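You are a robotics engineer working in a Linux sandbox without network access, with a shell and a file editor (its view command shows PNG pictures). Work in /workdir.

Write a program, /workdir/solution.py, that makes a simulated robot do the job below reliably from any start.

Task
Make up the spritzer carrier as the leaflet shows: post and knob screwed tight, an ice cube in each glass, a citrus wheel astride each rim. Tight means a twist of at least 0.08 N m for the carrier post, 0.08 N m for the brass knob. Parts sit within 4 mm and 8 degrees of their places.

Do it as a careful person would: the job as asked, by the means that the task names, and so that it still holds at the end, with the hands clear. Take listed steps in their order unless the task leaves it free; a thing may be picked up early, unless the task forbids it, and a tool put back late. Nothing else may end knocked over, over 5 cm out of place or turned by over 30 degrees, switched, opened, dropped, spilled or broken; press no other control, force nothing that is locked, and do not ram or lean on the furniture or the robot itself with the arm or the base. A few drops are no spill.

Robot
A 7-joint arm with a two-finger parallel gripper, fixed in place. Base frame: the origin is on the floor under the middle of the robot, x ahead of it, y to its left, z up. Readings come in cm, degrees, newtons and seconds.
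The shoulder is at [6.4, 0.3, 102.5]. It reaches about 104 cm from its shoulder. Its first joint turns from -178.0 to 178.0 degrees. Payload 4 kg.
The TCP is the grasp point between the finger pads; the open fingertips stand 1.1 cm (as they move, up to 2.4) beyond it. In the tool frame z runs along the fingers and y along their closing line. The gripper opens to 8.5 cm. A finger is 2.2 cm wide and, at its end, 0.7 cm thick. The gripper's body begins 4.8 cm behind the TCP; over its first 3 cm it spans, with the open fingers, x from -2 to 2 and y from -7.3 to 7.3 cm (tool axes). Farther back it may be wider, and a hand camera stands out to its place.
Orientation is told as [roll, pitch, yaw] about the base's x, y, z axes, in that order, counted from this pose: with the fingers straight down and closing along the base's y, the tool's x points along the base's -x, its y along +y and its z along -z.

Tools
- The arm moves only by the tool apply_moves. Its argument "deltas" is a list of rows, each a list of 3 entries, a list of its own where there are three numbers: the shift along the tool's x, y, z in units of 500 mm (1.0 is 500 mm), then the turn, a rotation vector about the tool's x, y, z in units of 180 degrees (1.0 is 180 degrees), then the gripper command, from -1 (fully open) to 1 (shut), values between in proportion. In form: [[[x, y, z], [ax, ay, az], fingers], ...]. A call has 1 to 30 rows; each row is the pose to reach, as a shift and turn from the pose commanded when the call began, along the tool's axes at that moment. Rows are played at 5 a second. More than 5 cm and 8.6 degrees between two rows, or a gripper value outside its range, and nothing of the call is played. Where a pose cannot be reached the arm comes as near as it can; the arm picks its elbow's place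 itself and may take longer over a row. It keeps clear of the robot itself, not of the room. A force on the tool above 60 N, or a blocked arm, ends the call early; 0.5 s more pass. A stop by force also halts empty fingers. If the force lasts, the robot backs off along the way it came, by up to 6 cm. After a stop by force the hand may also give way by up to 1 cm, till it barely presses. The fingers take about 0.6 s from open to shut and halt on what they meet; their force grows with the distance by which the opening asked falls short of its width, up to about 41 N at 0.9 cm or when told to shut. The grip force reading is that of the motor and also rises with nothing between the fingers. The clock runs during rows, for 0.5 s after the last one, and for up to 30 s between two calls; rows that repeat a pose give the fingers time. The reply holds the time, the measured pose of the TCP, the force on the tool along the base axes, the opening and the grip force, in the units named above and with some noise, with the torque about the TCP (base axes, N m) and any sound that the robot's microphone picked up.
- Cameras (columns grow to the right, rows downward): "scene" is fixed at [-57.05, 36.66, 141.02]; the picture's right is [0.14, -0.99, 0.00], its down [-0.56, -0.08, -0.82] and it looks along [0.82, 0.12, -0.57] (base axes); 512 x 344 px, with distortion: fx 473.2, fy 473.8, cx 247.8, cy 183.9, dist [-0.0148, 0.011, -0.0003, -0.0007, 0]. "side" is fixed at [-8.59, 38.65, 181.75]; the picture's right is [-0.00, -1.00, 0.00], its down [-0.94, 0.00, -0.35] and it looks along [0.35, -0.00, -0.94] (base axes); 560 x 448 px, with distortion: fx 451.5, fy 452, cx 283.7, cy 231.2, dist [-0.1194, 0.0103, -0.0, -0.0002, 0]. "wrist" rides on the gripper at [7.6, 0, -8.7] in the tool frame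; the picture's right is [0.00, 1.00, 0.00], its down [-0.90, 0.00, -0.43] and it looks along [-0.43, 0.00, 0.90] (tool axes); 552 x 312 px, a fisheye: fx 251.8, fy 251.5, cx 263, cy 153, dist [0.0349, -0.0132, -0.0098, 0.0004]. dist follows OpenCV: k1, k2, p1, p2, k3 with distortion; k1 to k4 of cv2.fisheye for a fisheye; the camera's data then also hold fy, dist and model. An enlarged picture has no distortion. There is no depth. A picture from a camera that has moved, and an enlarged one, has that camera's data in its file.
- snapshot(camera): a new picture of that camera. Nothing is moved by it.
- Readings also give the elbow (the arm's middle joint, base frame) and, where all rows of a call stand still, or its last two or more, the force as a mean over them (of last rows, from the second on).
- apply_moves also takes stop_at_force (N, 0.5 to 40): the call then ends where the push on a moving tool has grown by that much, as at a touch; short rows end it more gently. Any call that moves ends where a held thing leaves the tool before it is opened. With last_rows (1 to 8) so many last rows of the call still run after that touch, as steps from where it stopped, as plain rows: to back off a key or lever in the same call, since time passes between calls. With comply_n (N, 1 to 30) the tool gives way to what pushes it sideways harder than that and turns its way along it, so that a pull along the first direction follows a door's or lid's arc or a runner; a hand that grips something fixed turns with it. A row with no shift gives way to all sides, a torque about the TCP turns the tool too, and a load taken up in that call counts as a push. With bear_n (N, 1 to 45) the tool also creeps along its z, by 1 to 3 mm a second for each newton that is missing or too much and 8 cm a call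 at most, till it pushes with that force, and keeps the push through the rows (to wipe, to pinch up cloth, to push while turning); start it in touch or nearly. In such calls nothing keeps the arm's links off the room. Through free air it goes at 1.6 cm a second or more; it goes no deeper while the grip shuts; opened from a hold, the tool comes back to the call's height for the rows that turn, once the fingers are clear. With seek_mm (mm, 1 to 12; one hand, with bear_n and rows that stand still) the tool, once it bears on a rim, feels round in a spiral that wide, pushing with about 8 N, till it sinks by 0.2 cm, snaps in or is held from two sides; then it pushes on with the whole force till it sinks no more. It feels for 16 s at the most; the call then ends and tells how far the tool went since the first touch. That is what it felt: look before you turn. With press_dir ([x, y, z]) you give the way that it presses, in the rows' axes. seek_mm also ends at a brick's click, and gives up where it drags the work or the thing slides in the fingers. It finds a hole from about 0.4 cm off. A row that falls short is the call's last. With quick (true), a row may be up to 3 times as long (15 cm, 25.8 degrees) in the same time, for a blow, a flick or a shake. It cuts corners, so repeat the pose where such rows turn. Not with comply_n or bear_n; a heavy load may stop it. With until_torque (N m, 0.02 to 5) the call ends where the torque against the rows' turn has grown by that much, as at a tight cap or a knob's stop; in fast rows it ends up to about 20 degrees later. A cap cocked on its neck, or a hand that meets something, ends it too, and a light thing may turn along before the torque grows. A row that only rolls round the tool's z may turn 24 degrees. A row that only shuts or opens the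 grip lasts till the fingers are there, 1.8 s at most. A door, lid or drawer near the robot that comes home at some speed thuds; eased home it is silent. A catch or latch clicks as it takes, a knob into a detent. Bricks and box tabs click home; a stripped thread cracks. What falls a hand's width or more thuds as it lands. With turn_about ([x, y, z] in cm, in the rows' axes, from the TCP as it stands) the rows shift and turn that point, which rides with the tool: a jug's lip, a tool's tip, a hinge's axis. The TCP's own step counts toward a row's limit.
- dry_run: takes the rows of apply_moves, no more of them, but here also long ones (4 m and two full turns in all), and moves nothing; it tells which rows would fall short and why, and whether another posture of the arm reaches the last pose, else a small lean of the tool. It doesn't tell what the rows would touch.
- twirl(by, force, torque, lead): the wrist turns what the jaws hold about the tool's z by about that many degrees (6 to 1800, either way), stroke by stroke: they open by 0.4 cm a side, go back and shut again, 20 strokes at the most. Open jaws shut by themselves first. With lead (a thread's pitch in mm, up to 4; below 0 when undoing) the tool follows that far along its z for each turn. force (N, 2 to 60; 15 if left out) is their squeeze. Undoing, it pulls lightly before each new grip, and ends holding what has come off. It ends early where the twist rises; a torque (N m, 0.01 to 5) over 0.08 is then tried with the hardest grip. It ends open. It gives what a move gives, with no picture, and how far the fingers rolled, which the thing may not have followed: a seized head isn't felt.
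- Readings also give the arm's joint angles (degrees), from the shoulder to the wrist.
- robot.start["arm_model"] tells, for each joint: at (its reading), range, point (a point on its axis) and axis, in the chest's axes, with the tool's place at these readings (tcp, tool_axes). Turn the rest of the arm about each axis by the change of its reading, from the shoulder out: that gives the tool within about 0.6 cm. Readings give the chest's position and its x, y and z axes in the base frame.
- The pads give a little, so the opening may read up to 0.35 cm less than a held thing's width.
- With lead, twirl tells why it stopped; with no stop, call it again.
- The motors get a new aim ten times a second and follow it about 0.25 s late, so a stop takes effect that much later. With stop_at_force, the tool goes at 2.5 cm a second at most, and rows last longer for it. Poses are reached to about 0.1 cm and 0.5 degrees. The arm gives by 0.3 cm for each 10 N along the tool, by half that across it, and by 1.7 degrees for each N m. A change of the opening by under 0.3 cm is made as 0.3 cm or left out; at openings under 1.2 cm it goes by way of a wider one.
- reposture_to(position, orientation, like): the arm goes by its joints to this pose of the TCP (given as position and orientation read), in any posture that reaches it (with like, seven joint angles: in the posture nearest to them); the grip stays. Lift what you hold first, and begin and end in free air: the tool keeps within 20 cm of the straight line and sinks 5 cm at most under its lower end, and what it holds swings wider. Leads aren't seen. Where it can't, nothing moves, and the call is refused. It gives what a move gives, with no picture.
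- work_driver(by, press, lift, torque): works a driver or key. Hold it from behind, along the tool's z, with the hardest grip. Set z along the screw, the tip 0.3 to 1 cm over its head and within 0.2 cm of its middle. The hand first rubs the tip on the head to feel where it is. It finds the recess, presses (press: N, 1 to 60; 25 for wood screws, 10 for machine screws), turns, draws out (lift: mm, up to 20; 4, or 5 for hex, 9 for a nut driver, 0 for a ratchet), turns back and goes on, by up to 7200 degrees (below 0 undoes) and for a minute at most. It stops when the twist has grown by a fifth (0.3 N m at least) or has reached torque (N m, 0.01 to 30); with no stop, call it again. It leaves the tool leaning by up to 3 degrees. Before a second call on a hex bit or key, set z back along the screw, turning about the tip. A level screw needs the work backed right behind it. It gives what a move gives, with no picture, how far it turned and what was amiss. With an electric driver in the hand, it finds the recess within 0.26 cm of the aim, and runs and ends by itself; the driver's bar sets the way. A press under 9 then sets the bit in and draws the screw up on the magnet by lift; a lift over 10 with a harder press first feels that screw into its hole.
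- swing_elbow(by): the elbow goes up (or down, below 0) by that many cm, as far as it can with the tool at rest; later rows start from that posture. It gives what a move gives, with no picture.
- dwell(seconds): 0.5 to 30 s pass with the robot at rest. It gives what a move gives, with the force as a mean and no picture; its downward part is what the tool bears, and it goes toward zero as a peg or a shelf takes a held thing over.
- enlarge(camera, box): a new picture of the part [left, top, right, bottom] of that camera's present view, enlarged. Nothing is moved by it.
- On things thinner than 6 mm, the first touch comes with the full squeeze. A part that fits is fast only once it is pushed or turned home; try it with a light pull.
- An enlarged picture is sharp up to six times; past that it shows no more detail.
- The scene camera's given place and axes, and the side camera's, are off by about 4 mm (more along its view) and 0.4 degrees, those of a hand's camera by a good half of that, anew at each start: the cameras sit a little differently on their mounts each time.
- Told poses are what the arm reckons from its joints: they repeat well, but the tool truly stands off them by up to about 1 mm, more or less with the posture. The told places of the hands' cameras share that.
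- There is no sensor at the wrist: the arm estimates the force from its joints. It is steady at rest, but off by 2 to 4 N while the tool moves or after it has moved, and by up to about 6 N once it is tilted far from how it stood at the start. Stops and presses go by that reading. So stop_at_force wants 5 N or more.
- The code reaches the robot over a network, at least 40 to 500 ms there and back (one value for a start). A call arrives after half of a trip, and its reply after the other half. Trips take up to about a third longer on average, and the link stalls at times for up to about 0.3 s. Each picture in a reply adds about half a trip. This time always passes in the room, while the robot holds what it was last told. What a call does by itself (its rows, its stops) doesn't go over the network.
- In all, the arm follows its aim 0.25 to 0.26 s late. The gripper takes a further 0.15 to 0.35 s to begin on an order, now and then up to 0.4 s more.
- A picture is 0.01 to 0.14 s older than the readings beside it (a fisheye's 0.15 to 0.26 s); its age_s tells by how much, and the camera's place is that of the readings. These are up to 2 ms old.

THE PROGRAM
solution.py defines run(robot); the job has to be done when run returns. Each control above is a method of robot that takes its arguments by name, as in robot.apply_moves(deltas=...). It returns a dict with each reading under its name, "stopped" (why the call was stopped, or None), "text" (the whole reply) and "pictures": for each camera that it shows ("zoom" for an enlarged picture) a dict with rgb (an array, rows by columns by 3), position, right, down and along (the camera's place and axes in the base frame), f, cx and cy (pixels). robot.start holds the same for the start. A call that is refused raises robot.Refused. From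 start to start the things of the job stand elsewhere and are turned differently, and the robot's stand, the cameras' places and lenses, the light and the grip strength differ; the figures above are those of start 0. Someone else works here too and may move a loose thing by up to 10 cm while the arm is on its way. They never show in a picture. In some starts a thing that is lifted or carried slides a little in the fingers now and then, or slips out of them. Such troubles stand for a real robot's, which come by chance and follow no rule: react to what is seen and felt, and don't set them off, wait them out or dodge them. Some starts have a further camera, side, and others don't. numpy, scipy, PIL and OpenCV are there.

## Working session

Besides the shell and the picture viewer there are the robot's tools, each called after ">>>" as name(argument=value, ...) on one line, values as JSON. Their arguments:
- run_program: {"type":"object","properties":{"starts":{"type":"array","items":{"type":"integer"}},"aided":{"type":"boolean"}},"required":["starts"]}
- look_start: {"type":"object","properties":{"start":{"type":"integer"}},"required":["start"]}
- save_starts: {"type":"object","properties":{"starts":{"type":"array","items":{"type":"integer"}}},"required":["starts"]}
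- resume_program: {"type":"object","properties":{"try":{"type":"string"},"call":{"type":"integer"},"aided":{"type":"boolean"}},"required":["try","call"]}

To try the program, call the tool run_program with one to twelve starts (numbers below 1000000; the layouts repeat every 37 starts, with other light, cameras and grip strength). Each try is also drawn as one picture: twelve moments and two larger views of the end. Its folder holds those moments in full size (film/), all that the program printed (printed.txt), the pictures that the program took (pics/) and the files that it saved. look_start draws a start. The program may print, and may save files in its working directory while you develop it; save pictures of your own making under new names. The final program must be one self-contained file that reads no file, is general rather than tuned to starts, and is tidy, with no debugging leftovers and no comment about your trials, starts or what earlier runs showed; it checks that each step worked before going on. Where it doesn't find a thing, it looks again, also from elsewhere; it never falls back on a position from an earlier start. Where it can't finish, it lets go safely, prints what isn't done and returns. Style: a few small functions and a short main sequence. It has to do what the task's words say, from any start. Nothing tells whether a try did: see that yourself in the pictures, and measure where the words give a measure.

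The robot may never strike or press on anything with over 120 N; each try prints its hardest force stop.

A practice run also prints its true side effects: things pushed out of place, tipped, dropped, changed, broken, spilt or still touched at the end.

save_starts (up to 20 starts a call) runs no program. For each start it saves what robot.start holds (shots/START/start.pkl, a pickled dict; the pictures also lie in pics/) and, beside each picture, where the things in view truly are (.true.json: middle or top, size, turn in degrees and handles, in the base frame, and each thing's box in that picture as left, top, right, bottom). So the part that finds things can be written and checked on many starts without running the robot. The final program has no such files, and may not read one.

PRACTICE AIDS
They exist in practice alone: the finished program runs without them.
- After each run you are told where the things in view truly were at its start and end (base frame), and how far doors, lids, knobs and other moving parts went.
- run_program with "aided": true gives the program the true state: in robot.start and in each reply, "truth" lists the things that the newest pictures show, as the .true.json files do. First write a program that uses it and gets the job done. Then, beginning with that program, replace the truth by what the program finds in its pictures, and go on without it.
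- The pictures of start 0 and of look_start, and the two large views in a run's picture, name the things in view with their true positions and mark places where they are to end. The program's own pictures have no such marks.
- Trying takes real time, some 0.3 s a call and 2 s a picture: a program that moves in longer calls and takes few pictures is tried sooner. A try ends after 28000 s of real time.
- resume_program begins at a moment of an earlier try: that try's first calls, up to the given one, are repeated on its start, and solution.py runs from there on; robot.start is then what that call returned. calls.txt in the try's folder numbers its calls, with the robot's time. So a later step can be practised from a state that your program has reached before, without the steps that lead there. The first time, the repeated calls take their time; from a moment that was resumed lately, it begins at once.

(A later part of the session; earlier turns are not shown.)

>>> run_program(starts=[145,142,120,117,67], aided=true)

```text
start 145: the program ran to its end; ended at 352 s after 245 calls; force stops 0; side effects: sp ice broken; sp ice broken; picture: runs/067_start145/film.png
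truly, at the start (base frame, cm): spritzer carrier middle [44.8, 41.4, 76.0], turned -48.0 degrees; spritzer glass middle [32.1, 56.2, 78.2], turned -119.0 degrees; berry ice cube middle [49.4, 16.9, 75.9], turned -61.0 degrees; lime wheel middle [63.2, 32.8, 76.9], turned 28.0 degrees; spritzer glass middle [7.0, 58.7, 78.2], turned 65.0 degrees; berry ice cube middle [52.9, 12.0, 75.9], turned -57.0 degrees; lemon wheel middle [65.6, 28.2, 76.9], turned 28.0 degrees; spritzer glass middle [18.0, 72.9, 78.2], turned 143.0 degrees; berry ice cube middle [54.3, 20.3, 75.9], turned -53.0 degrees; lime wheel middle [68.1, 23.6, 76.9], turned 28.0 degrees; spritzer glass middle [26.1, 30.3, 78.2], turned -57.0 degrees; berry ice cube middle [57.8, 15.4, 75.9], turned -49.0 degrees; lemon wheel middle [70.5, 19.0, 76.9], turned 28.0 degrees; carrier post middle [20.6, 54.6, 75.4], turned 129.0 degrees; brass knob middle [18.1, 42.2, 75.6], turned 42.0 degrees
truly, at the end (base frame, cm): spritzer carrier middle [44.8, 41.4, 76.0], turned -48.0 degrees; spritzer glass middle [32.1, 56.2, 78.2], turned -119.0 degrees; berry ice cube middle [49.3, 16.7, 75.9], turned -61.0 degrees; lime wheel middle [63.2, 32.8, 76.9], turned 28.0 degrees; spritzer glass middle [7.0, 58.7, 78.2], turned 65.0 degrees; berry ice cube middle [52.9, 12.0, 75.9], turned -56.0 degrees; lemon wheel middle [65.6, 28.2, 76.9], turned 28.0 degrees; spritzer glass middle [18.0, 72.9, 78.2], turned 143.0 degrees; berry ice cube middle [54.3, 20.2, 75.9], turned -53.0 degrees; lime wheel middle [68.1, 23.6, 76.9], turned 28.0 degrees; spritzer glass middle [26.1, 30.3, 78.2], turned -57.0 degrees; berry ice cube middle [57.6, 15.2, 75.9], turned -50.0 degrees; lemon wheel middle [70.5, 19.0, 76.9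], turned 28.0 degrees; carrier post middle [20.6, 54.6, 75.4], turned 129.0 degrees; brass knob middle [18.1, 42.2, 75.6], turned 42.0 degrees; ice dish middle [53.6, 16.1, 74.6], turned -55.0 degrees
-0.42 12 [2.55 9.25] 6:2.74
-0.48 12 [ 2.39 14.4 ] 1:2.69 3:2.61
-0.48 5 [ 2.44 12.6 ] 1:2.74 2:2.62 3:2.56 4:2.51
-0.54 3 [ 2.37 16.  ] 0:2.63 1:2.56 2:2.49
-0.54 3 [ 2.37 10.5 ] 0:2.65 1:2.58 2:2.50
-0.62 1 [2.08 5.6 ] 0:2.14
-0.62 3 [ 2.37 13.9 ] 0:2.70 1:2.62 2:2.45
-0.42 12 [ 2.55 11.85] 0:2.75

start 142: the program ran to its end; ended at 486 s after 349 calls; force stops 0; side effects: none; picture: runs/067_start142/film.png
truly, at the start (base frame, cm): spritzer carrier middle [35.8, 37.7, 76.0], turned -54.0 degrees; spritzer glass middle [9.8, 47.2, 78.2], turned 100.0 degrees; berry ice cube middle [44.0, 15.7, 75.9], turned -52.0 degrees; lime wheel middle [56.7, 32.3, 76.9], turned 25.0 degrees; spritzer glass middle [23.1, 59.6, 78.2], turned 126.0 degrees; berry ice cube middle [48.2, 11.4, 75.9], turned -48.0 degrees; lemon wheel middle [58.8, 27.6, 76.9], turned 25.0 degrees; spritzer glass middle [2.4, 60.4, 78.2], turned -157.0 degrees; berry ice cube middle [48.3, 19.9, 75.9], turned -44.0 degrees; lime wheel middle [61.0, 22.9, 76.9], turned 25.0 degrees; spritzer glass middle [21.5, 48.1, 78.2], turned 42.0 degrees; berry ice cube middle [52.5, 15.5, 75.9], turned -40.0 degrees; lemon wheel middle [63.2, 18.2, 76.9], turned 25.0 degrees; carrier post middle [17.0, 74.0, 75.4], turned -52.0 degrees; brass knob middle [14.4, 32.4, 75.6], turned -101.0 degrees; ice dish middle [48.2, 15.6, 74.6], turned -46.0 degrees
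truly, at the end (base frame, cm): spritzer carrier middle [35.8, 37.7, 76.0], turned -54.0 degrees; spritzer glass middle [9.8, 47.2, 78.2], turned 100.0 degrees; berry ice cube middle [43.9, 15.6, 75.9], turned -52.0 degrees; lime wheel middle [56.7, 32.3, 76.9], turned 25.0 degrees; spritzer glass middle [23.1, 59.6, 78.2], turned 126.0 degrees; berry ice cube middle [48.2, 11.4, 75.9], turned -47.0 degrees; lemon wheel middle [58.8, 27.6, 76.9], turned 25.0 degrees; spritzer glass middle [2.4, 60.4, 78.2], turned -157.0 degrees; berry ice cube middle [48.3, 20.0, 75.9], turned -44.0 degrees; lime wheel middle [61.0, 22.9, 76.9], turned 25.0 degrees; spritzer glass middle [21.5, 48.1, 78.2], turned 42.0 degrees; berry ice cube middle [52.5, 15.5, 75.9], turned -40.0 degrees; lemon wheel middle [63.2, 18.2, 76.9], turned 25.0 degrees; carrier post middle [17.0, 74.0, 75.4], turned -52.0 degrees; brass knob middle [14.4, 32.4, 75.6], turned -101.0 degrees; ice dish middle [48.3, 15.6, 74.6], turned -46.0 degrees
-0.42 12 [2.62 8.25]
-0.48 12 [ 2.58 11.5 ]
-0.48 12 [ 2.51 12.25] 0:2.75 1:2.70 7:2.65 10:2.58
-0.54 12 [ 2.55 11.45]
-0.54 7 [ 2.51 12.1 ] 2:2.71 5:2.60 6:2.45
-0.62 5 [ 2.36 14.6 ] 0:2.73 1:2.65 2:2.59 4:2.55
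-0.62 5 [ 2.36 13.3 ] 1:2.61 4:2.51
-0.42 12 [2.58 8.45] 2:2.76

start 120: the program ran to its end; ended at 623 s after 401 calls; force stops 0; side effects: none; picture: runs/067_start120/film.png
truly, at the start (base frame, cm): spritzer carrier middle [43.9, 38.0, 76.0], turned -51.0 degrees; spritzer glass middle [17.6, 74.8, 78.2], turned 115.0 degrees; berry ice cube middle [55.3, 21.7, 75.9], turned -79.0 degrees; lime wheel middle [64.8, 34.7, 76.9], turned 44.0 degrees; spritzer glass middle [24.3, 47.9, 78.2], turned -12.0 degrees; berry ice cube middle [57.0, 16.0, 75.9], turned -75.0 degrees; lemon wheel middle [68.4, 31.0, 76.9], turned 44.0 degrees; spritzer glass middle [31.9, 66.2, 78.2], turned 154.0 degrees; berry ice cube middle [61.1, 23.5, 75.9], turned -71.0 degrees; lime wheel middle [72.1, 27.3, 76.9], turned 44.0 degrees; spritzer glass middle [14.1, 54.2, 78.2], turned -30.0 degrees; berry ice cube middle [62.8, 17.7, 75.9], turned -67.0 degrees; lemon wheel middle [75.7, 23.5, 76.9], turned 44.0 degrees; carrier post middle [38.8, 55.7, 75.4], turned 28.0 degrees; brass knob middle [5.6, 59.3, 75.6], turned -97.0 degrees; ice dish middle [59.1, 19.7, 74.6], turned -73.0 degrees
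truly, at the end (base frame, cm): spritzer carrier middle [43.9, 38.0, 76.0], turned -51.0 degrees; spritzer glass middle [17.6, 74.8, 78.2], turned 115.0 degrees; berry ice cube middle [55.4, 21.7, 75.9], turned -79.0 degrees; lime wheel middle [64.8, 34.7, 76.9], turned 44.0 degrees; spritzer glass middle [24.3, 47.9, 78.2], turned -12.0 degrees; berry ice cube middle [57.0, 16.0, 75.9], turned -74.0 degrees; lemon wheel middle [68.4, 31.0, 76.9], turned 44.0 degrees; spritzer glass middle [31.9, 66.2, 78.2], turned 154.0 degrees; berry ice cube middle [61.1, 23.5, 75.9], turned -71.0 degrees; lime wheel middle [72.1, 27.3, 76.9], turned 44.0 degrees; spritzer glass middle [14.1, 54.2, 78.2], turned -30.0 degrees; berry ice cube middle [62.8, 17.8, 75.9], turned -67.0 degrees; lemon wheel middle [75.7, 23.5, 76.9], turned 44.0 degrees; carrier post middle [38.8, 55.7, 75.4], turned 28.0 degrees; brass knob middle [5.6, 59.3, 75.6], turned -97.0 degrees; ice dish middle [59.1, 19.7, 74.6], turned -73.0 degrees
-0.42 12 [2.65 8.75]
-0.48 6 [ 2.6 12.1] 1:2.72 5:2.54
-0.48 12 [ 2.6 11.6]
-0.54 12 [ 2.58 12.15]
-0.54 12 [ 2.6 12.1]
-0.62 12 [ 2.4  16.45] 1:2.57
-0.62 12 [ 2.45 14.75] 0:2.70 8:2.63
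-0.42 12 [2.65 8.65]

start 117: the program ran to its end; ended at 307 s after 221 calls; force stops 0; side effects: sp ice broken; picture: runs/067_start117/film.png
truly, at the start (base frame, cm): spritzer carrier middle [28.5, 40.3, 76.0], turned -110.0 degrees; spritzer glass middle [15.0, 55.5, 78.2], turned -41.0 degrees; berry ice cube middle [39.1, 17.3, 75.9], turned -50.0 degrees; lime wheel middle [48.3, 32.8, 76.9], turned 70.0 degrees; spritzer glass middle [15.9, 72.7, 78.2], turned 108.0 degrees; berry ice cube middle [43.5, 13.1, 75.9], turned -46.0 degrees; lemon wheel middle [53.2, 31.0, 76.9], turned 70.0 degrees; spritzer glass middle [22.6, 62.9, 78.2], turned 148.0 degrees; berry ice cube middle [43.3, 21.6, 75.9], turned -42.0 degrees; lime wheel middle [58.1, 29.3, 76.9], turned 70.0 degrees; spritzer glass middle [-0.4, 68.1, 78.2], turned 171.0 degrees; berry ice cube middle [47.6, 17.5, 75.9], turned -38.0 degrees; lemon wheel middle [63.0, 27.5, 76.9], turned 70.0 degrees; carrier post middle [3.0, 55.5, 75.4], turned -114.0 degrees; brass knob middle [26.0, 70.4, 75.6], turned -70.0 degrees
truly, at the end (base frame, cm): spritzer carrier middle [28.5, 40.3, 76.0], turned -110.0 degrees; spritzer glass middle [15.0, 55.5, 78.2], turned -41.0 degrees; berry ice cube middle [39.1, 17.3, 75.9], turned -51.0 degrees; lime wheel middle [48.3, 32.8, 76.9], turned 70.0 degrees; spritzer glass middle [15.9, 72.7, 78.2], turned 108.0 degrees; berry ice cube middle [43.6, 12.9, 75.9], turned -46.0 degrees; lemon wheel middle [53.2, 31.0, 76.9], turned 70.0 degrees; spritzer glass middle [22.6, 62.9, 78.2], turned 148.0 degrees; berry ice cube middle [43.4, 21.4, 75.9], turned -43.0 degrees; lime wheel middle [58.1, 29.3, 76.9], turned 70.0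 degrees; spritzer glass middle [-0.4, 68.1, 78.2], turned 171.0 degrees; berry ice cube middle [47.7, 17.4, 75.9], turned -37.0 degrees; lemon wheel middle [63.0, 27.5, 76.9], turned 70.0 degrees; carrier post middle [3.0, 55.5, 75.4], turned -114.0 degrees; brass knob middle [26.0, 70.4, 75.6], turned -70.0 degrees; ice dish middle [43.4, 17.4, 74.6], turned -44.0 degrees
-0.42 4 [ 2.58 10.5 ] 2:2.59 3:2.45
-0.48 12 [ 2.55 11.4 ] 8:2.74
-0.48 5 [ 2.51 11.6 ] 0:2.72 3:2.68 4:2.42
-0.54 3 [ 2.39 13.2 ] 0:2.62 1:2.57 2:2.43
-0.54 4 [ 2.42 14.6 ] 1:2.58 3:2.40
-0.62 2 [ 2.47 15.25] 1:2.54
-0.62 4 [ 2.34 14.85] 0:2.64 1:2.60 3:2.38
-0.42 11 [2.58 9.5 ] 8:2.74 10:2.38

start 67: the program ran to its end; ended at 574 s after 425 calls; force stops 0; side effects: none; picture: runs/067_start67/film.png
truly, at the start (base frame, cm): spritzer carrier middle [44.6, 54.1, 76.0], turned 42.0 degrees; spritzer glass middle [33.0, 38.9, 78.2], turned -84.0 degrees; berry ice cube middle [48.5, 27.0, 75.9], turned -75.0 degrees; lime wheel middle [60.8, 41.5, 76.9], turned 36.0 degrees; spritzer glass middle [23.5, 81.5, 78.2], turned -178.0 degrees; berry ice cube middle [50.6, 21.4, 75.9], turned -71.0 degrees; lemon wheel middle [63.8, 37.3, 76.9], turned 36.0 degrees; spritzer glass middle [28.2, 69.0, 78.2], turned -177.0 degrees; berry ice cube middle [54.0, 29.1, 75.9], turned -67.0 degrees; lime wheel middle [66.9, 33.1, 76.9], turned 36.0 degrees; spritzer glass middle [18.0, 66.1, 78.2], turned 53.0 degrees; berry ice cube middle [56.2, 23.5, 75.9], turned -63.0 degrees; lemon wheel middle [69.9, 28.9, 76.9], turned 36.0 degrees; carrier post middle [35.7, 75.1, 75.4], turned 137.0 degrees; brass knob middle [24.0, 47.2, 75.6], turned -166.0 degrees; ice dish middle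 [52.3, 25.2, 74.6], turned -69.0 degrees
truly, at the end (base frame, cm): spritzer carrier middle [44.6, 54.1, 76.0], turned 42.0 degrees; spritzer glass middle [33.0, 38.9, 78.2], turned -84.0 degrees; berry ice cube middle [48.5, 27.0, 75.9], turned -75.0 degrees; lime wheel middle [60.8, 41.5, 76.9], turned 36.0 degrees; spritzer glass middle [23.5, 81.5, 78.2], turned -178.0 degrees; berry ice cube middle [50.5, 21.4, 75.9], turned -70.0 degrees; lemon wheel middle [63.8, 37.3, 76.9], turned 36.0 degrees; spritzer glass middle [28.2, 69.0, 78.2], turned -177.0 degrees; berry ice cube middle [54.0, 29.1, 75.9], turned -66.0 degrees; lime wheel middle [66.9, 33.1, 76.9], turned 36.0 degrees; spritzer glass middle [18.0, 66.1, 78.2], turned 53.0 degrees; berry ice cube middle [56.3, 23.5, 75.9], turned -63.0 degrees; lemon wheel middle [69.9, 28.9, 76.9], turned 36.0 degrees; carrier post middle [35.7, 75.1, 75.4], turned 137.0 degrees; brass knob middle [24.0, 47.2, 75.6], turned -166.0 degrees; ice dish middle [52.3, 25.2, 74.6], turned -69.0 degrees
-0.42 12 [2.64 8.2 ] 0:2.73
-0.48 12 [2.64 9.  ] 2:2.74
-0.48 12 [2.64 8.3 ]
-0.54 12 [ 2.62 10.3 ] 5:2.76
-0.54 12 [ 2.61 10.85] 1:2.70
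-0.62 12 [ 2.55 11.2 ] 4:2.75 7:2.68 11:2.64
-0.62 12 [ 2.61 11.05]
-0.42 12 [2.64 7.5 ] 1:2.75
```

```bash
cd /workdir && cat build.sh && wc -l src/*.py && cat src/f_scene.py
```

```text
#!/bin/sh
cd /workdir; cat src/?_*.py > final.py
if [ "$1" = final ]; then cp final.py solution.py; else cat final.py tmp/dev.py $1 > solution.py; fi
python3 -c "exec(compile(open('solution.py').read(),'s','exec'))" && wc -l final.py
  103 src/a_geom.py
   57 src/b_shapes.py
  263 src/c_vision.py
  295 src/d_plan.py
  116 src/e_arm.py
  290 src/f_scene.py
  365 src/g_job.py
 1489 total


# ---------------------------------------------------------------- what is where

class Thing:
    def __init__(self, kind, pose, look=None):
        self.kind, self.pose, self.look, self.flavour = kind, pose, look, None

    @property
    def parts(self):
        return [apply(self.pose, part) for part in SHAPES[self.kind]]

    @property
    def points(self):
        return np.vstack(self.parts)

    @property
    def middle(self):
        return self.points.mean(axis=0)

    @property
    def surround(self):
        """Points round the thing that a picture of it should take in."""
        return np.vstack([self.points, self.middle + rings((np.ptp(self.points[:, :2], axis=0).max() / 2 + 2.5, 0))])

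    def is_still_there(self, views, within):
        """Fit the pose to new views; tells whether the thing is seen, and within that distance of where it was."""
        before = self.middle
        pivot = shift(*before) @ turn("z", bearing((self.pose @ inv(self.look.rest))[:, 0]))
        self.pose, share = fit(self.look.outlines, views, self.pose, self.look.play, max(self.look.blur, 0.6), pivot)
        return share > FAIR and norm(self.middle - before) < within


class Place:
    """Where the leaflet puts a thing, in the carrier's frame, and from over which pocket it is seen.
    It is filled once the thing is there, and done once that is tight or sits true."""

    def __init__(self, kind, offset, pocket=0, flavour=None):
        self.kind, self.offset, self.pocket, self.flavour = kind, offset, pocket, flavour
        self.name = f"{flavour or ''} {kind}".strip()
        self.filled, self.done, self.seen, self.corrections = False, False, None, 0


def leaflet_places():
    """Limes go on one diagonal and lemons on the other, each pointing to its corner of the carrier."""
    places = [Place("post", shift(z=DECK)), Place("knob", shift(z=DECK + POST_HEIGHT))]
    for k, pocket in enumerate(POCKETS):
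        glass = shift(*pocket, POCKET_FLOOR)
        astride = turn("z", bearing(pocket)) @ shift(RIM_RADIUS, 0, GLASS_HEIGHT - WHEEL_SLOT)
        places += [Place("glass", glass, k), Place("cube", glass @ shift(z=GLASS_FLOOR), k),
                   Place("wheel", glass @ astride, k, ("lime", "lemon")[k % 2])]
    return places


STUDS = {"post": rings((0.36, DECK), (0.36, DECK + CARRIER_STUD)),
         "knob": rings((0.36, DECK + POST_HEIGHT), (0.36, DECK + POST_HEIGHT + POST_STUD))}
SUPPORTS = {"cube": "dish", "wheel": "rack"}
SURVEY = [(0, 42, 0), (-30, 42, 0), (-30, 62, 20), (-8, 62, 20), (14, 62, 20), (36, 62, 20), (30, 42, 0)]
WIDER_SURVEY = [(48, 52, 10), (24, 66, 25), (3, 52, 10), (-20, 66, 25), (-45, 52, 10)]
SURVEY_HEIGHT = TABLE + 36
TRUE_ENOUGH = 0.3


class Scene:
    """Finds the things with the hand's camera and keeps track of them."""

    def __init__(self, arm):
        self.arm, self.cast, self.mount, self.first_sights = arm, None, None, {}
        self.carrier, self.leaflet, self.area, self.loose, self.supports = None, None, None, [], []
        self.places, self.begun = leaflet_places(), set()
        overview = arm.robot.start["pictures"]["scene"]
        position, along = np.array(overview["position"]), np.array(overview["along"])
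        self.azimuth = bearing(position + along * (TABLE - position[2]) / along[2] - arm.shoulder)

    def ahead(self, distance, aside=0.0, height=TABLE):
        return np.r_[self.arm.shoulder[:2], height] + distance * heading(self.azimuth + aside)

    def target(self, place):
        return self.carrier.pose @ place.offset

    def seat(self, place):
        """The place of the glass that goes with this cube or wheel."""
        return next(other for other in self.places if (other.kind, other.pocket) == ("glass", place.pocket))

    def undone(self):
        return [place for place in self.places if not place.done]

    def placed(self):
        return [Thing(place.kind, self.target(place)) for place in self.places if place.filled]

    def space(self, ignore=lambda thing: False):
        things = [self.carrier, self.leaflet] + self.supports + self.loose + self.placed()
        return Space(self.arm, [thing for thing in things if not ignore(thing)])

    def view(self, picture, screens=()):
        mount = np.eye(4) if self.mount is None else self.mount
        return View(picture, self.cast, mount, picture["fingers"] + list(screens))

    def look(self, points=None, screens=()):
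        return self.view(self.arm.picture(points), screens)

    def tour(self, stations, points=None):
        """Pictures from above the table, each station as (turn aside, distance, lean)."""
        arm, pictures = self.arm, []
        for aside, distance, lean in stations:
            pose = shift(*self.ahead(distance, aside, SURVEY_HEIGHT)) @ hand(self.azimuth + aside, lean)
            if not pictures:
                if self.carrier:
                    with suppress(Trouble):
                        arm.travel(pose, self.space())
                with suppress(arm.robot.Refused):
                    arm.reposture(pose)
            arm.follow(arm.between(arm.aim, pose))
            pictures.append(arm.picture(points))
        return pictures

    def survey(self):
        """Look over the whole table, and again from elsewhere if something is missing."""
        pictures, ready = [], False
        for stations in (SURVEY, WIDER_SURVEY):
            for station, picture in zip(stations, self.tour(stations)):
                pictures.append(dict(picture, earlier=self.first_sights.setdefault(station, picture["rgb"])))
            self.cast = colour_cast(pictures) if self.cast is None else self.cast
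            ready = ready or self.find_carrier(pictures)
            if ready and self.find_parts(pictures):
                return
        if not ready:
            raise Trouble("the carrier was not found")

    def find_carrier(self, pictures):
        if self.mount is not None:
            self.track_carrier(pictures, radius=25)
            self.inspect([place for place in self.places if place.kind in self.begun])
            return True
        views = [self.view(picture) for picture in pictures]
        found = search(LOOKS["carrier"], views, self.ahead(52), 45, 3)
        if found and found[0][1] > LIKELY:
            self.carrier, self.leaflet = Thing("carrier", found[0][0]), self.find_leaflet(views)
            self.calibrate(views)
        return self.mount is not None

    def track_carrier(self, pictures, screens=(), radius=3, slack=0.0):
        """Follow the carrier if it has shifted or turned by more than the slack, keeping its pockets' identity."""
        look, before = LOOKS["carrier"], self.carrier.pose

        def refit(pose):
            pose = closest_spin("carrier", pose, before)
            hidden = [apply(pose @ inv(before), part) for thing in self.placed() for part in thing.parts]
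            return fit(look.outlines, [self.view(p, [*screens, *hidden]) for p in pictures], pose, FLAT, 0.8)

        found = [refit(before)]
        if found[0][1] < 0.7:
            rough = look._replace(outlines=look.outlines[:1], signs=look.signs[:1])
            views = [self.view(picture, screens) for picture in pictures]
            found += [refit(pose) for pose, _ in search(rough, views, before[:, 3], radius, 2)]
        pose, share = best_first(found)[0]
        if share < FAIR:
            raise Trouble("the carrier is no longer where it was")
        if not near(before, pose, slack, 4 * slack):
            self.carrier.pose = pose

    def find_leaflet(self, views):
        look = LOOKS["leaflet"]._replace(yaws=self.azimuth - 90 + np.arange(-32, 33, 4))
        found = [fit(look.outlines, views, pose, FLAT, 5.0) for pose, _ in search(look, views, self.ahead(72), 22, 6)]
        if not found:
            raise Trouble("the leaflet was not found")
        return Thing("leaflet", best_first(found)[0][0])

    def picture_over(self, pocket):
        """A picture of the carrier with the camera straight above one of its pockets."""
        arm, spot = self.arm, apply(self.carrier.pose, np.r_[POCKETS[pocket], 33])
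        ahead = bearing(spot - arm.shoulder)
        side = ahead + np.clip(wrap(bearing(spot - self.carrier.middle) - ahead), -135, 135)
        arm.gap = OPEN
        arm.travel(arm.lifted(shift(*spot) @ hand(side, 12) @ shift(*-arm.camera[:3, 3]), 0), self.space())
        return arm.picture(self.carrier.points)

    def pictures_over(self, pockets):
        ahead = bearing(self.carrier.middle - self.arm.shoulder) - bearing(self.carrier.pose[:, 0])
        return {k: self.picture_over(k) for k in sorted(pockets, key=lambda k: wrap(bearing(POCKETS[k]) - ahead))}

    def inspect(self, places):
        """See from above which of these places hold their things."""
        pictures = self.pictures_over({place.pocket for place in places})
        if pictures:
            self.track_carrier(pictures.values())
        for place in places:
            self.judge(place, self.view(pictures[place.pocket]))

    def judge(self, place, view):
        """Note whether the place is filled, and whether the thing sits well within 4 mm and 8 degrees of it."""
        target, outlines = self.target(place), OUTLINES[place.kind]
        if place.kind == "post":
            outlines = [Outline(SHAPES["post"][-1:], "yellow", 0.6)]
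        spread, starts = {"glass": ((0.3, 0.3, 0.1, 0, 0, 0), [np.eye(4)]),
                          "cube": ((0.5, 0.5, 0, 0, 0, 15), [turn("z", yaw) for yaw in (0, 30, -30)]),
                          "wheel": ((0.3, 0.3, 0.1, 0, 0, 5), [np.eye(4)])
                          }.get(place.kind, ((0.05, 0.05, 0.5, 0, 0, 0), [shift(z=0.4)]))
        pose, share = best_first(fit(outlines, [view], target @ start, spread, 0.7) for start in starts)[0]
        place.seen = closest_spin(place.kind, pose, target)
        if place.kind in STUDS:
            place.filled = place.done or share > LIKELY
        else:
            leeway = min(TRUE_ENOUGH + 0.005 * place.corrections, 0.34)
            place.filled = share > SURE
            place.done = place.filled and (place.done or near(place.seen, target, leeway, 5.5))

    def calibrate(self, views):
        """Look at the carrier from four sides, to fit both its pose and the camera's true mount."""
        close = [self.view(picture) for picture in self.pictures_over(range(4)).values()]
        self.carrier.pose, _ = fit(OUTLINES["carrier"], close + views, self.carrier.pose, FLAT + (0.25,) * 6, 0.8)
        self.mount = close[0].mount
        grid = apply(self.carrier.pose, level_grid((0, 0), 9, DECK, 0.2))
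        along_y, along_x = np.gradient(ndimage.gaussian_filter(seen_from_above(close, "light", grid)[0], 2))
        if np.median(abs(along_x)) > np.median(abs(along_y)):
            self.carrier.pose = self.carrier.pose @ turn("z", 90)

    def missing(self, kind):
        return (sum(place.kind == kind and not place.filled for place in self.places)
                - sum(thing.kind == kind for thing in self.loose))

    def find_parts(self, pictures):
        """Find the things that are still to be placed; tells whether all of them were seen."""
        views, kinds = [self.view(picture) for picture in pictures], ("post", "cube", "wheel", "knob", "glass")
        self.loose = [thing for thing in self.loose if thing.is_still_there(views, 0.4)
                      and all(norm(thing.middle - other.middle) > 1.5 for other in self.placed())]
        if self.area is None:
            for kind in kinds:
                for thing, share in self.candidates(kind, [LOOKS[kind]], views):
                    if self.missing(kind) > 0 and share > FAIR and self.is_free(thing):
                        self.adopt(thing, views)
            self.area = np.vstack([self.carrier.points, self.leaflet.points[:4], *(t.middle for t in self.loose)])
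        for kind in kinds:
            if self.missing(kind) > 0:
                self.find_strays(kind, pictures)
        return all(self.missing(kind) <= 0 for kind in kinds)

    def candidates(self, kind, looks, views, centre=None, radius=55):
        centre, count = (self.ahead(52), 12) if centre is None else (centre, 2)
        return best_first((Thing(kind, pose, look), share) for look in looks
                          for pose, share in search(look, views, centre, radius, count))

    def is_free(self, thing):
        """Whether no known thing takes up this one's room; the carrier's deck may bear it."""
        on_deck = thing.points[:, 2].min() > TABLE + DECK - 0.6
        over_deck = abs(apply(inv(self.carrier.pose), thing.middle)[:2]).max() < 9.8
        others = Space(self.arm, [self.leaflet] + self.loose + self.placed()).points
        at_hand = self.area is None or outside(self.area, thing.middle) < 15
        return at_hand and on_deck == over_deck and norm((others - thing.middle)[:, :2], axis=1).min() > 1.2

    def adopt(self, thing, views):
        """Note a thing that was found, and the rack or dish under it."""
        if thing.kind in SUPPORTS and thing.look is LOOKS[thing.kind]:
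            self.supports.append(Thing(SUPPORTS[thing.kind], thing.pose))
        elif thing.kind == "wheel":
            thing.pose = find_slot(views, thing.pose)
        elif thing.kind == "glass" and thing.pose[2, 2] < 0.5:
            thing.pose = find_foot(views, thing.pose)
        if thing.kind == "wheel":
            flesh = apply(thing.pose, [[(-1.0, 0, 1.0), (0, 0, 1.5), (1.0, 0, 1.0)]])
            thing.flavour = "lime" if seen_from_above(views, "red", flesh)[0].mean() < -0.12 else "lemon"
        self.loose.append(thing)

    def find_strays(self, kind, pictures):
        """Seek things that were moved or have fallen, and make sure of each in close pictures from all sides."""
        looks = [LOOKS[kind]] * (kind in SUPPORTS) + ON_TABLE[kind]
        on_deck = [look._replace(rest=raised(look.rest, DECK), height=look.height + DECK) for look in ON_TABLE[kind]]
        known = [self.leaflet] + self.supports + self.loose + self.placed()
        screens = [part for thing in known if thing.kind != SUPPORTS.get(kind) for part in thing.parts]
        found = (self.candidates(kind, looks, [self.view(p, screens + self.carrier.parts) for p in pictures])
                 + self.candidates(kind, on_deck, [self.view(p, screens) for p in pictures], self.carrier.middle, 12))
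        found = (thing for thing, share in best_first(found) if share > 0.2 and self.is_free(thing))
        for rough in islice(found, 4):
            views = [self.view(picture, screens) for picture in self.tour(SURVEY, rough.surround)]
            for thing, share in self.candidates(kind, looks + on_deck, views, rough.middle, 2.5)[:1]:
                if share > SURE and self.is_free(thing):
                    self.adopt(thing, views)
            if self.missing(kind) <= 0:
                return

    def sight(self, thing):
        """Measure a loose thing anew from where the hand is."""
        if not thing.is_still_there([self.look(thing.surround)], 0.8):
            raise Trouble(f"the {thing.kind} is no longer where it was")


def closest_spin(kind, pose, like):
    """The pose, turned about the thing's axis without making a difference, that is closest to another."""
    spin = bearing((inv(pose) @ like)[:, 0])
    return pose @ turn("z", spin if SYMMETRY[kind] < 90 else round(spin / SYMMETRY[kind]) * SYMMETRY[kind])
```

```bash
cd /workdir && cat src/g_job.py
```

```text
# ---------------------------------------------------------------- the job

# A full squeeze would dent the ice, and inside a glass the fingers have little room to open.
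ICE_GRIP, ICE_RELEASE = 2.45, 3.0
# How far above its place a thing first meets it, how low it is brought, and below what height it is seated.
Entry = namedtuple("Entry", "meets lowest seated")
ENTRY = {"post": Entry(CARRIER_STUD, 0.1, 0.72), "knob": Entry(POST_STUD, 0.5, 1.3),
         "glass": Entry(DECK - POCKET_FLOOR, -0.2, 0.6), "cube": Entry(GLASS_HEIGHT - GLASS_FLOOR, 5.25, 6.1),
         "wheel": Entry(3.1, 0.05, 0.6)}
PATIENCE = 6


class Job:
    def __init__(self, robot):
        self.arm = Arm(robot)
        self.scene = Scene(self.arm)
        self.held, self.grasp, self.in_hand = None, None, None
        self.ice_tilt = 12.0

    # -- choosing

    def goal(self, place):
        """The pose in which the thing is let go."""
        return raised(self.scene.target(place), ENTRY["cube"].lowest * (place.kind == "cube"))

    def space_for(self, thing, place):
        """The obstacles to a thing's move: all but the thing, what it rests on and the glass that takes it."""
        support = thing.look is LOOKS[thing.kind] and SUPPORTS.get(thing.kind)
        goal = self.goal(place)[:2, 3]
        return self.scene.space(lambda other: other is thing or other.kind == support or (
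            thing.kind in SUPPORTS and other.kind == "glass" and norm(other.pose[:2, 3] - goal) < 4))

    def plan(self, thing, source, place):
        return plan_move(self.space_for(thing, place), thing.kind, source, self.goal(place), self.scene.area)

    def choose(self, place):
        """The loose thing that is easiest to bring to the place, and the plan for it."""
        things = [thing for thing in self.scene.loose if (thing.kind, thing.flavour) == (place.kind, place.flavour)]
        if not things:
            raise Trouble(f"no {place.name} was found")
        best = None, NO_PLAN
        for thing in sorted(things, key=lambda thing: abs(norm(thing.middle - self.arm.shoulder) - 55)):
            best = min(best, (thing, self.plan(thing, thing.pose, place)), key=lambda item: item[1].cost)
            if best[1].cost < 0.5:
                break
        return best if best[0] else self.make_room(things[0], place)

    def make_room(self, wanted, place):
        """A plan that shifts a thing which is hard to get at, or else one of its neighbours."""
        def suits(spot):
            if thing is wanted:
                return self.plan(wanted, spot, place).grasp
            return norm(spot[:3, 3] - wanted.middle) > 20

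        for thing in sorted(self.scene.loose, key=lambda thing: norm(thing.middle - wanted.middle)):
            if norm(thing.middle - wanted.middle) < 18 and any(thing.look is look for look in ON_TABLE[thing.kind]):
                space = self.scene.space(lambda other: other is thing)
                plan = plan_shift(space, thing.kind, thing.pose, self.scene.area, thing.look.rest, suits)
                if plan.grasp:
                    return thing, plan
        raise Trouble(f"the {place.name} is out of reach")

    # -- taking

    def close_on(self, thing, plan):
        arm, grasp = self.arm, plan.grasp
        thing.pose, arm.gap = plan.source, OPEN
        arm.travel(thing.pose @ grasp.tool @ shift(z=-STAND_OFF), self.scene.space())
        self.scene.sight(thing)
        arm.gap = grasp.loose
        arm.move(thing.pose @ grasp.tool @ shift(z=-STAND_OFF + 1.5))
        if arm.feel(thing.pose @ grasp.tool) > 0.4:
            raise Trouble(f"something is in the way of the {thing.kind}")
        self.held, self.grasp, self.in_hand = thing, grasp, inv(arm.at) @ thing.pose
        self.in_hand[1, 3] = 0
        try:
            arm.grip(ICE_GRIP if thing.kind == "cube" else 0)
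            self.check_grip()
        except Trouble:
            self.let_go()
            raise
        self.scene.loose = [other for other in self.scene.loose if other is not thing]
        arm.load = apply(self.in_hand, SKINS[thing.kind])

    def take(self, thing, plan):
        if not plan.grasp:
            raise Trouble(f"the {thing.kind} is out of reach")
        self.close_on(thing, plan)
        self.arm.follow([self.arm.lifted(self.arm.aim, h) for h in np.arange(0.5, 5, 0.75)])
        self.check_grip()

    def holding(self):
        return self.held and self.arm.reply["finger_gap"] > 0.4 and self.arm.reply["grasp_force"] > 1.0

    def check_grip(self):
        if not (self.holding() and -0.45 < self.arm.reply["finger_gap"] - self.grasp.width < 0.3):
            raise Trouble(f"the {self.held.kind} is not in the fingers")

    def measure_held(self, view):
        """See how the thing lies in the fingers now, as it may have slid down or tilted."""
        arm, kind = self.arm, self.held.kind
        pinch = apply(arm.at, [0, 0, finger_tip(self.grasp.width) - self.grasp.bite])
        pivot = shift(*pinch) @ turn("z", bearing(arm.at[:, 1]) - 90)
        spread = {"post": (0.12, 0.03, 0.5, 0.2, 1, 0.2), "glass": (0.1, 0.03, 0.5, 0.2, 1.5, 0.2)
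                  }.get(kind, (0.06, 0.03, 0.4, 0.2, 0.5, 0.2))
        pose, share = None, 0.0
        for sunk in (0, 0.6, 1.2, 1.8):
            found = fit(OUTLINES[kind], [view], raised(arm.at @ self.in_hand, -sunk), spread, 0.6, pivot)
            if found[1] > share + 0.1:
                pose, share = found
        if share < LIKELY:
            raise Trouble(f"the {kind} has slid in the fingers")
        self.in_hand = inv(arm.at) @ pose
        arm.load = apply(self.in_hand, SKINS[kind])

    # -- putting down

    def tool_for(self, pose):
        return pose @ inv(self.in_hand)

    def held_parts(self):
        return [apply(self.arm.at @ self.in_hand, part) for part in SHAPES[self.held.kind]]

    def let_go(self, gap=None):
        self.arm.grip(gap or self.grasp.loose)
        self.held, self.arm.load = None, None

    def withdraw(self):
        self.arm.play([self.arm.lifted(self.arm.aim, h) for h in (0.5, 1.5, 3, 5, 7, 9, 9)])

    def set_aside(self, pose):
        """Put the held thing down, by feel alone if its lie in the fingers cannot be seen."""
        arm, thing = self.arm, self.held
        arm.travel(arm.lifted(self.tool_for(pose), 4), self.scene.space())
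        with suppress(Trouble):
            self.measure_held(self.look_at_held())
        arm.feel(self.tool_for(raised(pose, -0.15)), 0.3)
        self.let_go()
        thing.pose = pose
        self.scene.loose.append(thing)
        self.withdraw()

    def look_at_held(self):
        return self.scene.look(np.vstack(self.held_parts()))

    def line_up(self, place, spin):
        """Bring the held thing just over its place, by what the camera sees of both."""
        arm, scene, kind = self.arm, self.scene, place.kind

        def over(height):
            return self.tool_for(raised(scene.target(place) @ spin, ENTRY[kind].meets + height))

        arm.travel(over(3.5), scene.space())
        self.check_grip()
        scene.track_carrier([arm.picture(scene.carrier.points)], self.held_parts(), slack=0.5)
        if kind in STUDS:
            view = scene.look(np.vstack(self.held_parts() + [apply(scene.carrier.pose, STUDS[kind])]))
            self.measure_held(view)
            stud = Outline([STUDS[kind]], "yellow", 0.6)
            pose, share = fit([stud], [view], scene.carrier.pose, (0.1, 0.1, 0, 0, 0, 0), 0.3)
            if share > LIKELY:
                scene.carrier.pose = pose
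        else:
            self.measure_held(self.look_at_held())
        arm.move(over(0.6), 1.0)

    def lower(self, place, spin):
        """Lower the held thing till it rests, feeling for the way in if need be; tells whether it is seated."""
        target, entry = self.scene.target(place) @ spin, ENTRY[place.kind]

        def seated():
            return (self.arm.at @ self.in_hand)[2, 3] - target[2, 3] < entry.seated

        self.arm.feel(self.tool_for(raised(target, entry.lowest)), 0.2)
        if place.kind in ("post", "glass") and not seated():
            self.arm.seek()
        return seated()

    def put(self, place, spin):
        """Put the held thing into its place; the knob is turned a little, till its thread has taken."""
        arm, kind = self.arm, place.kind
        if kind == "knob":
            spin = inv(self.scene.target(place)) @ self.wound_up(self.scene.target(place))
        for _ in range(3):
            self.line_up(place, spin)
            if self.lower(place, spin):
                break
        else:
            raise Trouble(f"the {kind} does not go into its place")
        if kind == "knob":
            arm.play([arm.aim @ turn("z", angle) for angle in (90, 180)], bear_n=5)
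        self.let_go({"post": FROM_ABOVE["post"].loose, "cube": ICE_RELEASE}.get(kind))
        place.filled = True
        self.withdraw()

    # -- screwing

    def wound_up(self, pose):
        """The pose turned so that the wrist, holding the thing from above, has room for a long stroke."""
        return shift(*pose[:3, 3]) @ turn("z", bearing(pose[:3, 3] - self.arm.shoulder) + 80)

    def screw(self, place):
        arm, grasp = self.arm, FROM_ABOVE[place.kind]
        tool = self.wound_up(raised(self.scene.target(place), ENTRY[place.kind].meets / 3)) @ grasp.tool
        arm.gap = grasp.loose
        arm.travel(raised(tool, 6), self.scene.space())
        if arm.feel(tool) > 0.4:
            raise Trouble(f"the {place.kind} does not stand on its stud")
        for _ in range(6):
            place.done = arm.twirl()
            if place.done:
                return self.withdraw()
            arm.follow(arm.between(arm.aim, self.wound_up(arm.at) @ hand(0)))
            arm.raise_elbow()
        raise Trouble(f"the {place.kind} does not get tight")

    # -- correcting

    def handle_glass(self, place, motions):
        """Grip this cube's glass so that the first possible of the motions can follow; returns that motion."""
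        glass = Thing("glass", self.scene.target(self.scene.seat(place)), LOOKS["glass"])
        space = self.scene.space(lambda other: norm(other.pose[:2, 3] - glass.pose[:2, 3]) < 4)
        for motion in motions:
            if (plan := plan_handling(space, glass.pose, motion)).grasp:
                self.close_on(glass, plan)
                return motion
        raise Trouble("the glass is out of reach")

    def turn_ice(self, place):
        """Turn the glass in its pocket, as far as there is room, till the cube is square with the carrier."""
        target = self.scene.target(place)

        def turning(angle, tool):
            return [target @ turn("z", share * angle) @ inv(target) @ tool for share in (0.5, 1)]

        twist = -difference(target, place.seen)[5]
        motion = self.handle_glass(place, [partial(turning, twist / parts) for parts in (1, 2, 3)])
        self.arm.follow(motion(self.arm.aim))
        self.let_go()
        self.withdraw()

    def shake_ice(self, place):
        """Lift the glass, tilt it almost till the cube slides, and jerk that to the middle, a little at a time."""
        scene, seat = self.scene, self.scene.seat(place)
        slide = (scene.target(place) - place.seen)[:3, 3]

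        def shaking(direction, tool):
            lifts = [self.arm.lifted(tool, height) for height in (0.5, 1.5, 3, 4, 4.25, 4.25, 4.25)]
            hinge = shift(*lifts[-1][:3, 3]) @ turn("z", direction)
            steps = [(share, 0) for share in (0.35, 0.65, 0.85, 0.95, 1, 1)]
            steps += [(1, 1.0), (1, 0), (1, 0)] * int(np.clip(round(norm(slide) / 0.13), 2, 6))
            steps += [(share, 0) for share in (0.8, 0.4, 0)]
            return lifts + [hinge @ shift(jerk) @ turn("y", share * self.ice_tilt) @ inv(hinge) @ lifts[-1]
                            for share, jerk in steps]

        motion = self.handle_glass(place, [partial(shaking, bearing(slide) + aside) for aside in (0, 30, -30)])
        spin = inv(scene.target(seat)) @ self.held.pose
        self.arm.follow(motion(self.arm.aim))
        self.put(seat, turn("z", bearing(spin[:, 0])))
        self.check(place)
        left = (scene.target(place) - place.seen)[:3, 3] @ slide / (slide @ slide)
        self.ice_tilt += 0.4 * np.clip(left, -1, 1)

    def reseat(self, place):
        thing, place.filled = Thing(place.kind, place.seen, LOOKS[place.kind]), False
        thing.flavour = place.flavour
        self.carry(thing, self.plan(thing, thing.pose, place), place)

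    def correct(self, place):
        """Put right a thing that does not sit true; ice may bounce as it lands in its glass."""
        place.corrections += 1
        off = difference(self.scene.target(place), place.seen)
        if place.kind != "cube":
            self.reseat(place)
        elif norm(off[:3]) < TRUE_ENOUGH:
            self.turn_ice(place)
        else:
            self.shake_ice(place)

    # -- one step

    def carry(self, thing, plan, place):
        """Take the thing to its place, or to the spot on the way there that the plan names."""
        goal = self.goal(place)
        self.take(thing, plan)
        spin = inv(goal) @ plan.target
        if norm(spin[:3, 3]) < 0.01:
            self.put(place, spin)
        else:
            self.set_aside(plan.target)
            thing.look = min(ON_TABLE[thing.kind], key=lambda look: abs(look.rest[2, 2] - thing.pose[2, 2]))

    def bring(self, place):
        for _ in range(6):
            self.carry(*self.choose(place), place)
            if place.filled:
                return
        raise Trouble(f"the {place.name} could not be brought within reach")

    def check(self, place):
        self.scene.inspect([place])
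        if not place.filled:
            raise Trouble(f"the {place.name} is not in its place")

    def fill(self, place):
        self.scene.begun.add(place.kind)
        for _ in range(8):
            if not place.filled:
                self.bring(place)
            elif place.kind in STUDS:
                self.screw(place)
            else:
                self.correct(place)
            self.check(place)
            if place.done:
                return
        raise Trouble(f"the {place.name} does not sit true")

    def next_place(self):
        """The leaflet's order; within a step the far side of the carrier comes first."""
        def rank(place):
            return list(ENTRY).index(place.kind), -norm(self.scene.target(place)[:3, 3] - self.arm.shoulder)

        return min(self.scene.undone(), key=rank)

    def recover(self):
        """Get clear after a trouble. What is still held goes back to where it came from, or else straight down."""
        arm, troubles = self.arm, (Trouble, self.arm.robot.Refused)
        with suppress(*troubles):
            self.withdraw()
        with suppress(*troubles):
            if self.holding():
                self.set_aside(self.held.pose)
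        with suppress(*troubles):
            if self.holding():
                arm.feel(raised(arm.aim, TABLE - lowest(arm.aim, arm.gap, arm.load)))
                self.let_go()
                self.withdraw()
        with suppress(*troubles):
            self.held, arm.load = None, None
            arm.grip(OPEN)

    def stand_clear(self):
        with suppress(Trouble, self.arm.robot.Refused):
            self.arm.play(self.arm.column(self.arm.aim, max(SURVEY_HEIGHT - self.arm.aim[2, 3], 0)))


def run(robot):
    job, setbacks = Job(robot), Counter()
    scene = job.scene
    while scene.undone() and setbacks[len(scene.undone())] < PATIENCE:
        try:
            scene.survey()
            while scene.undone():
                job.fill(job.next_place())
            scene.inspect(scene.places)
        except (Trouble, robot.Refused) as trouble:
            print(f"Looking again: {trouble}.")
            job.recover()
        setbacks[len(scene.undone())] += 1
    job.stand_clear()
    undone = ", ".join(place.name for place in scene.undone())
    print(f"Not done: {undone}." if undone else "The carrier is made up.")
```

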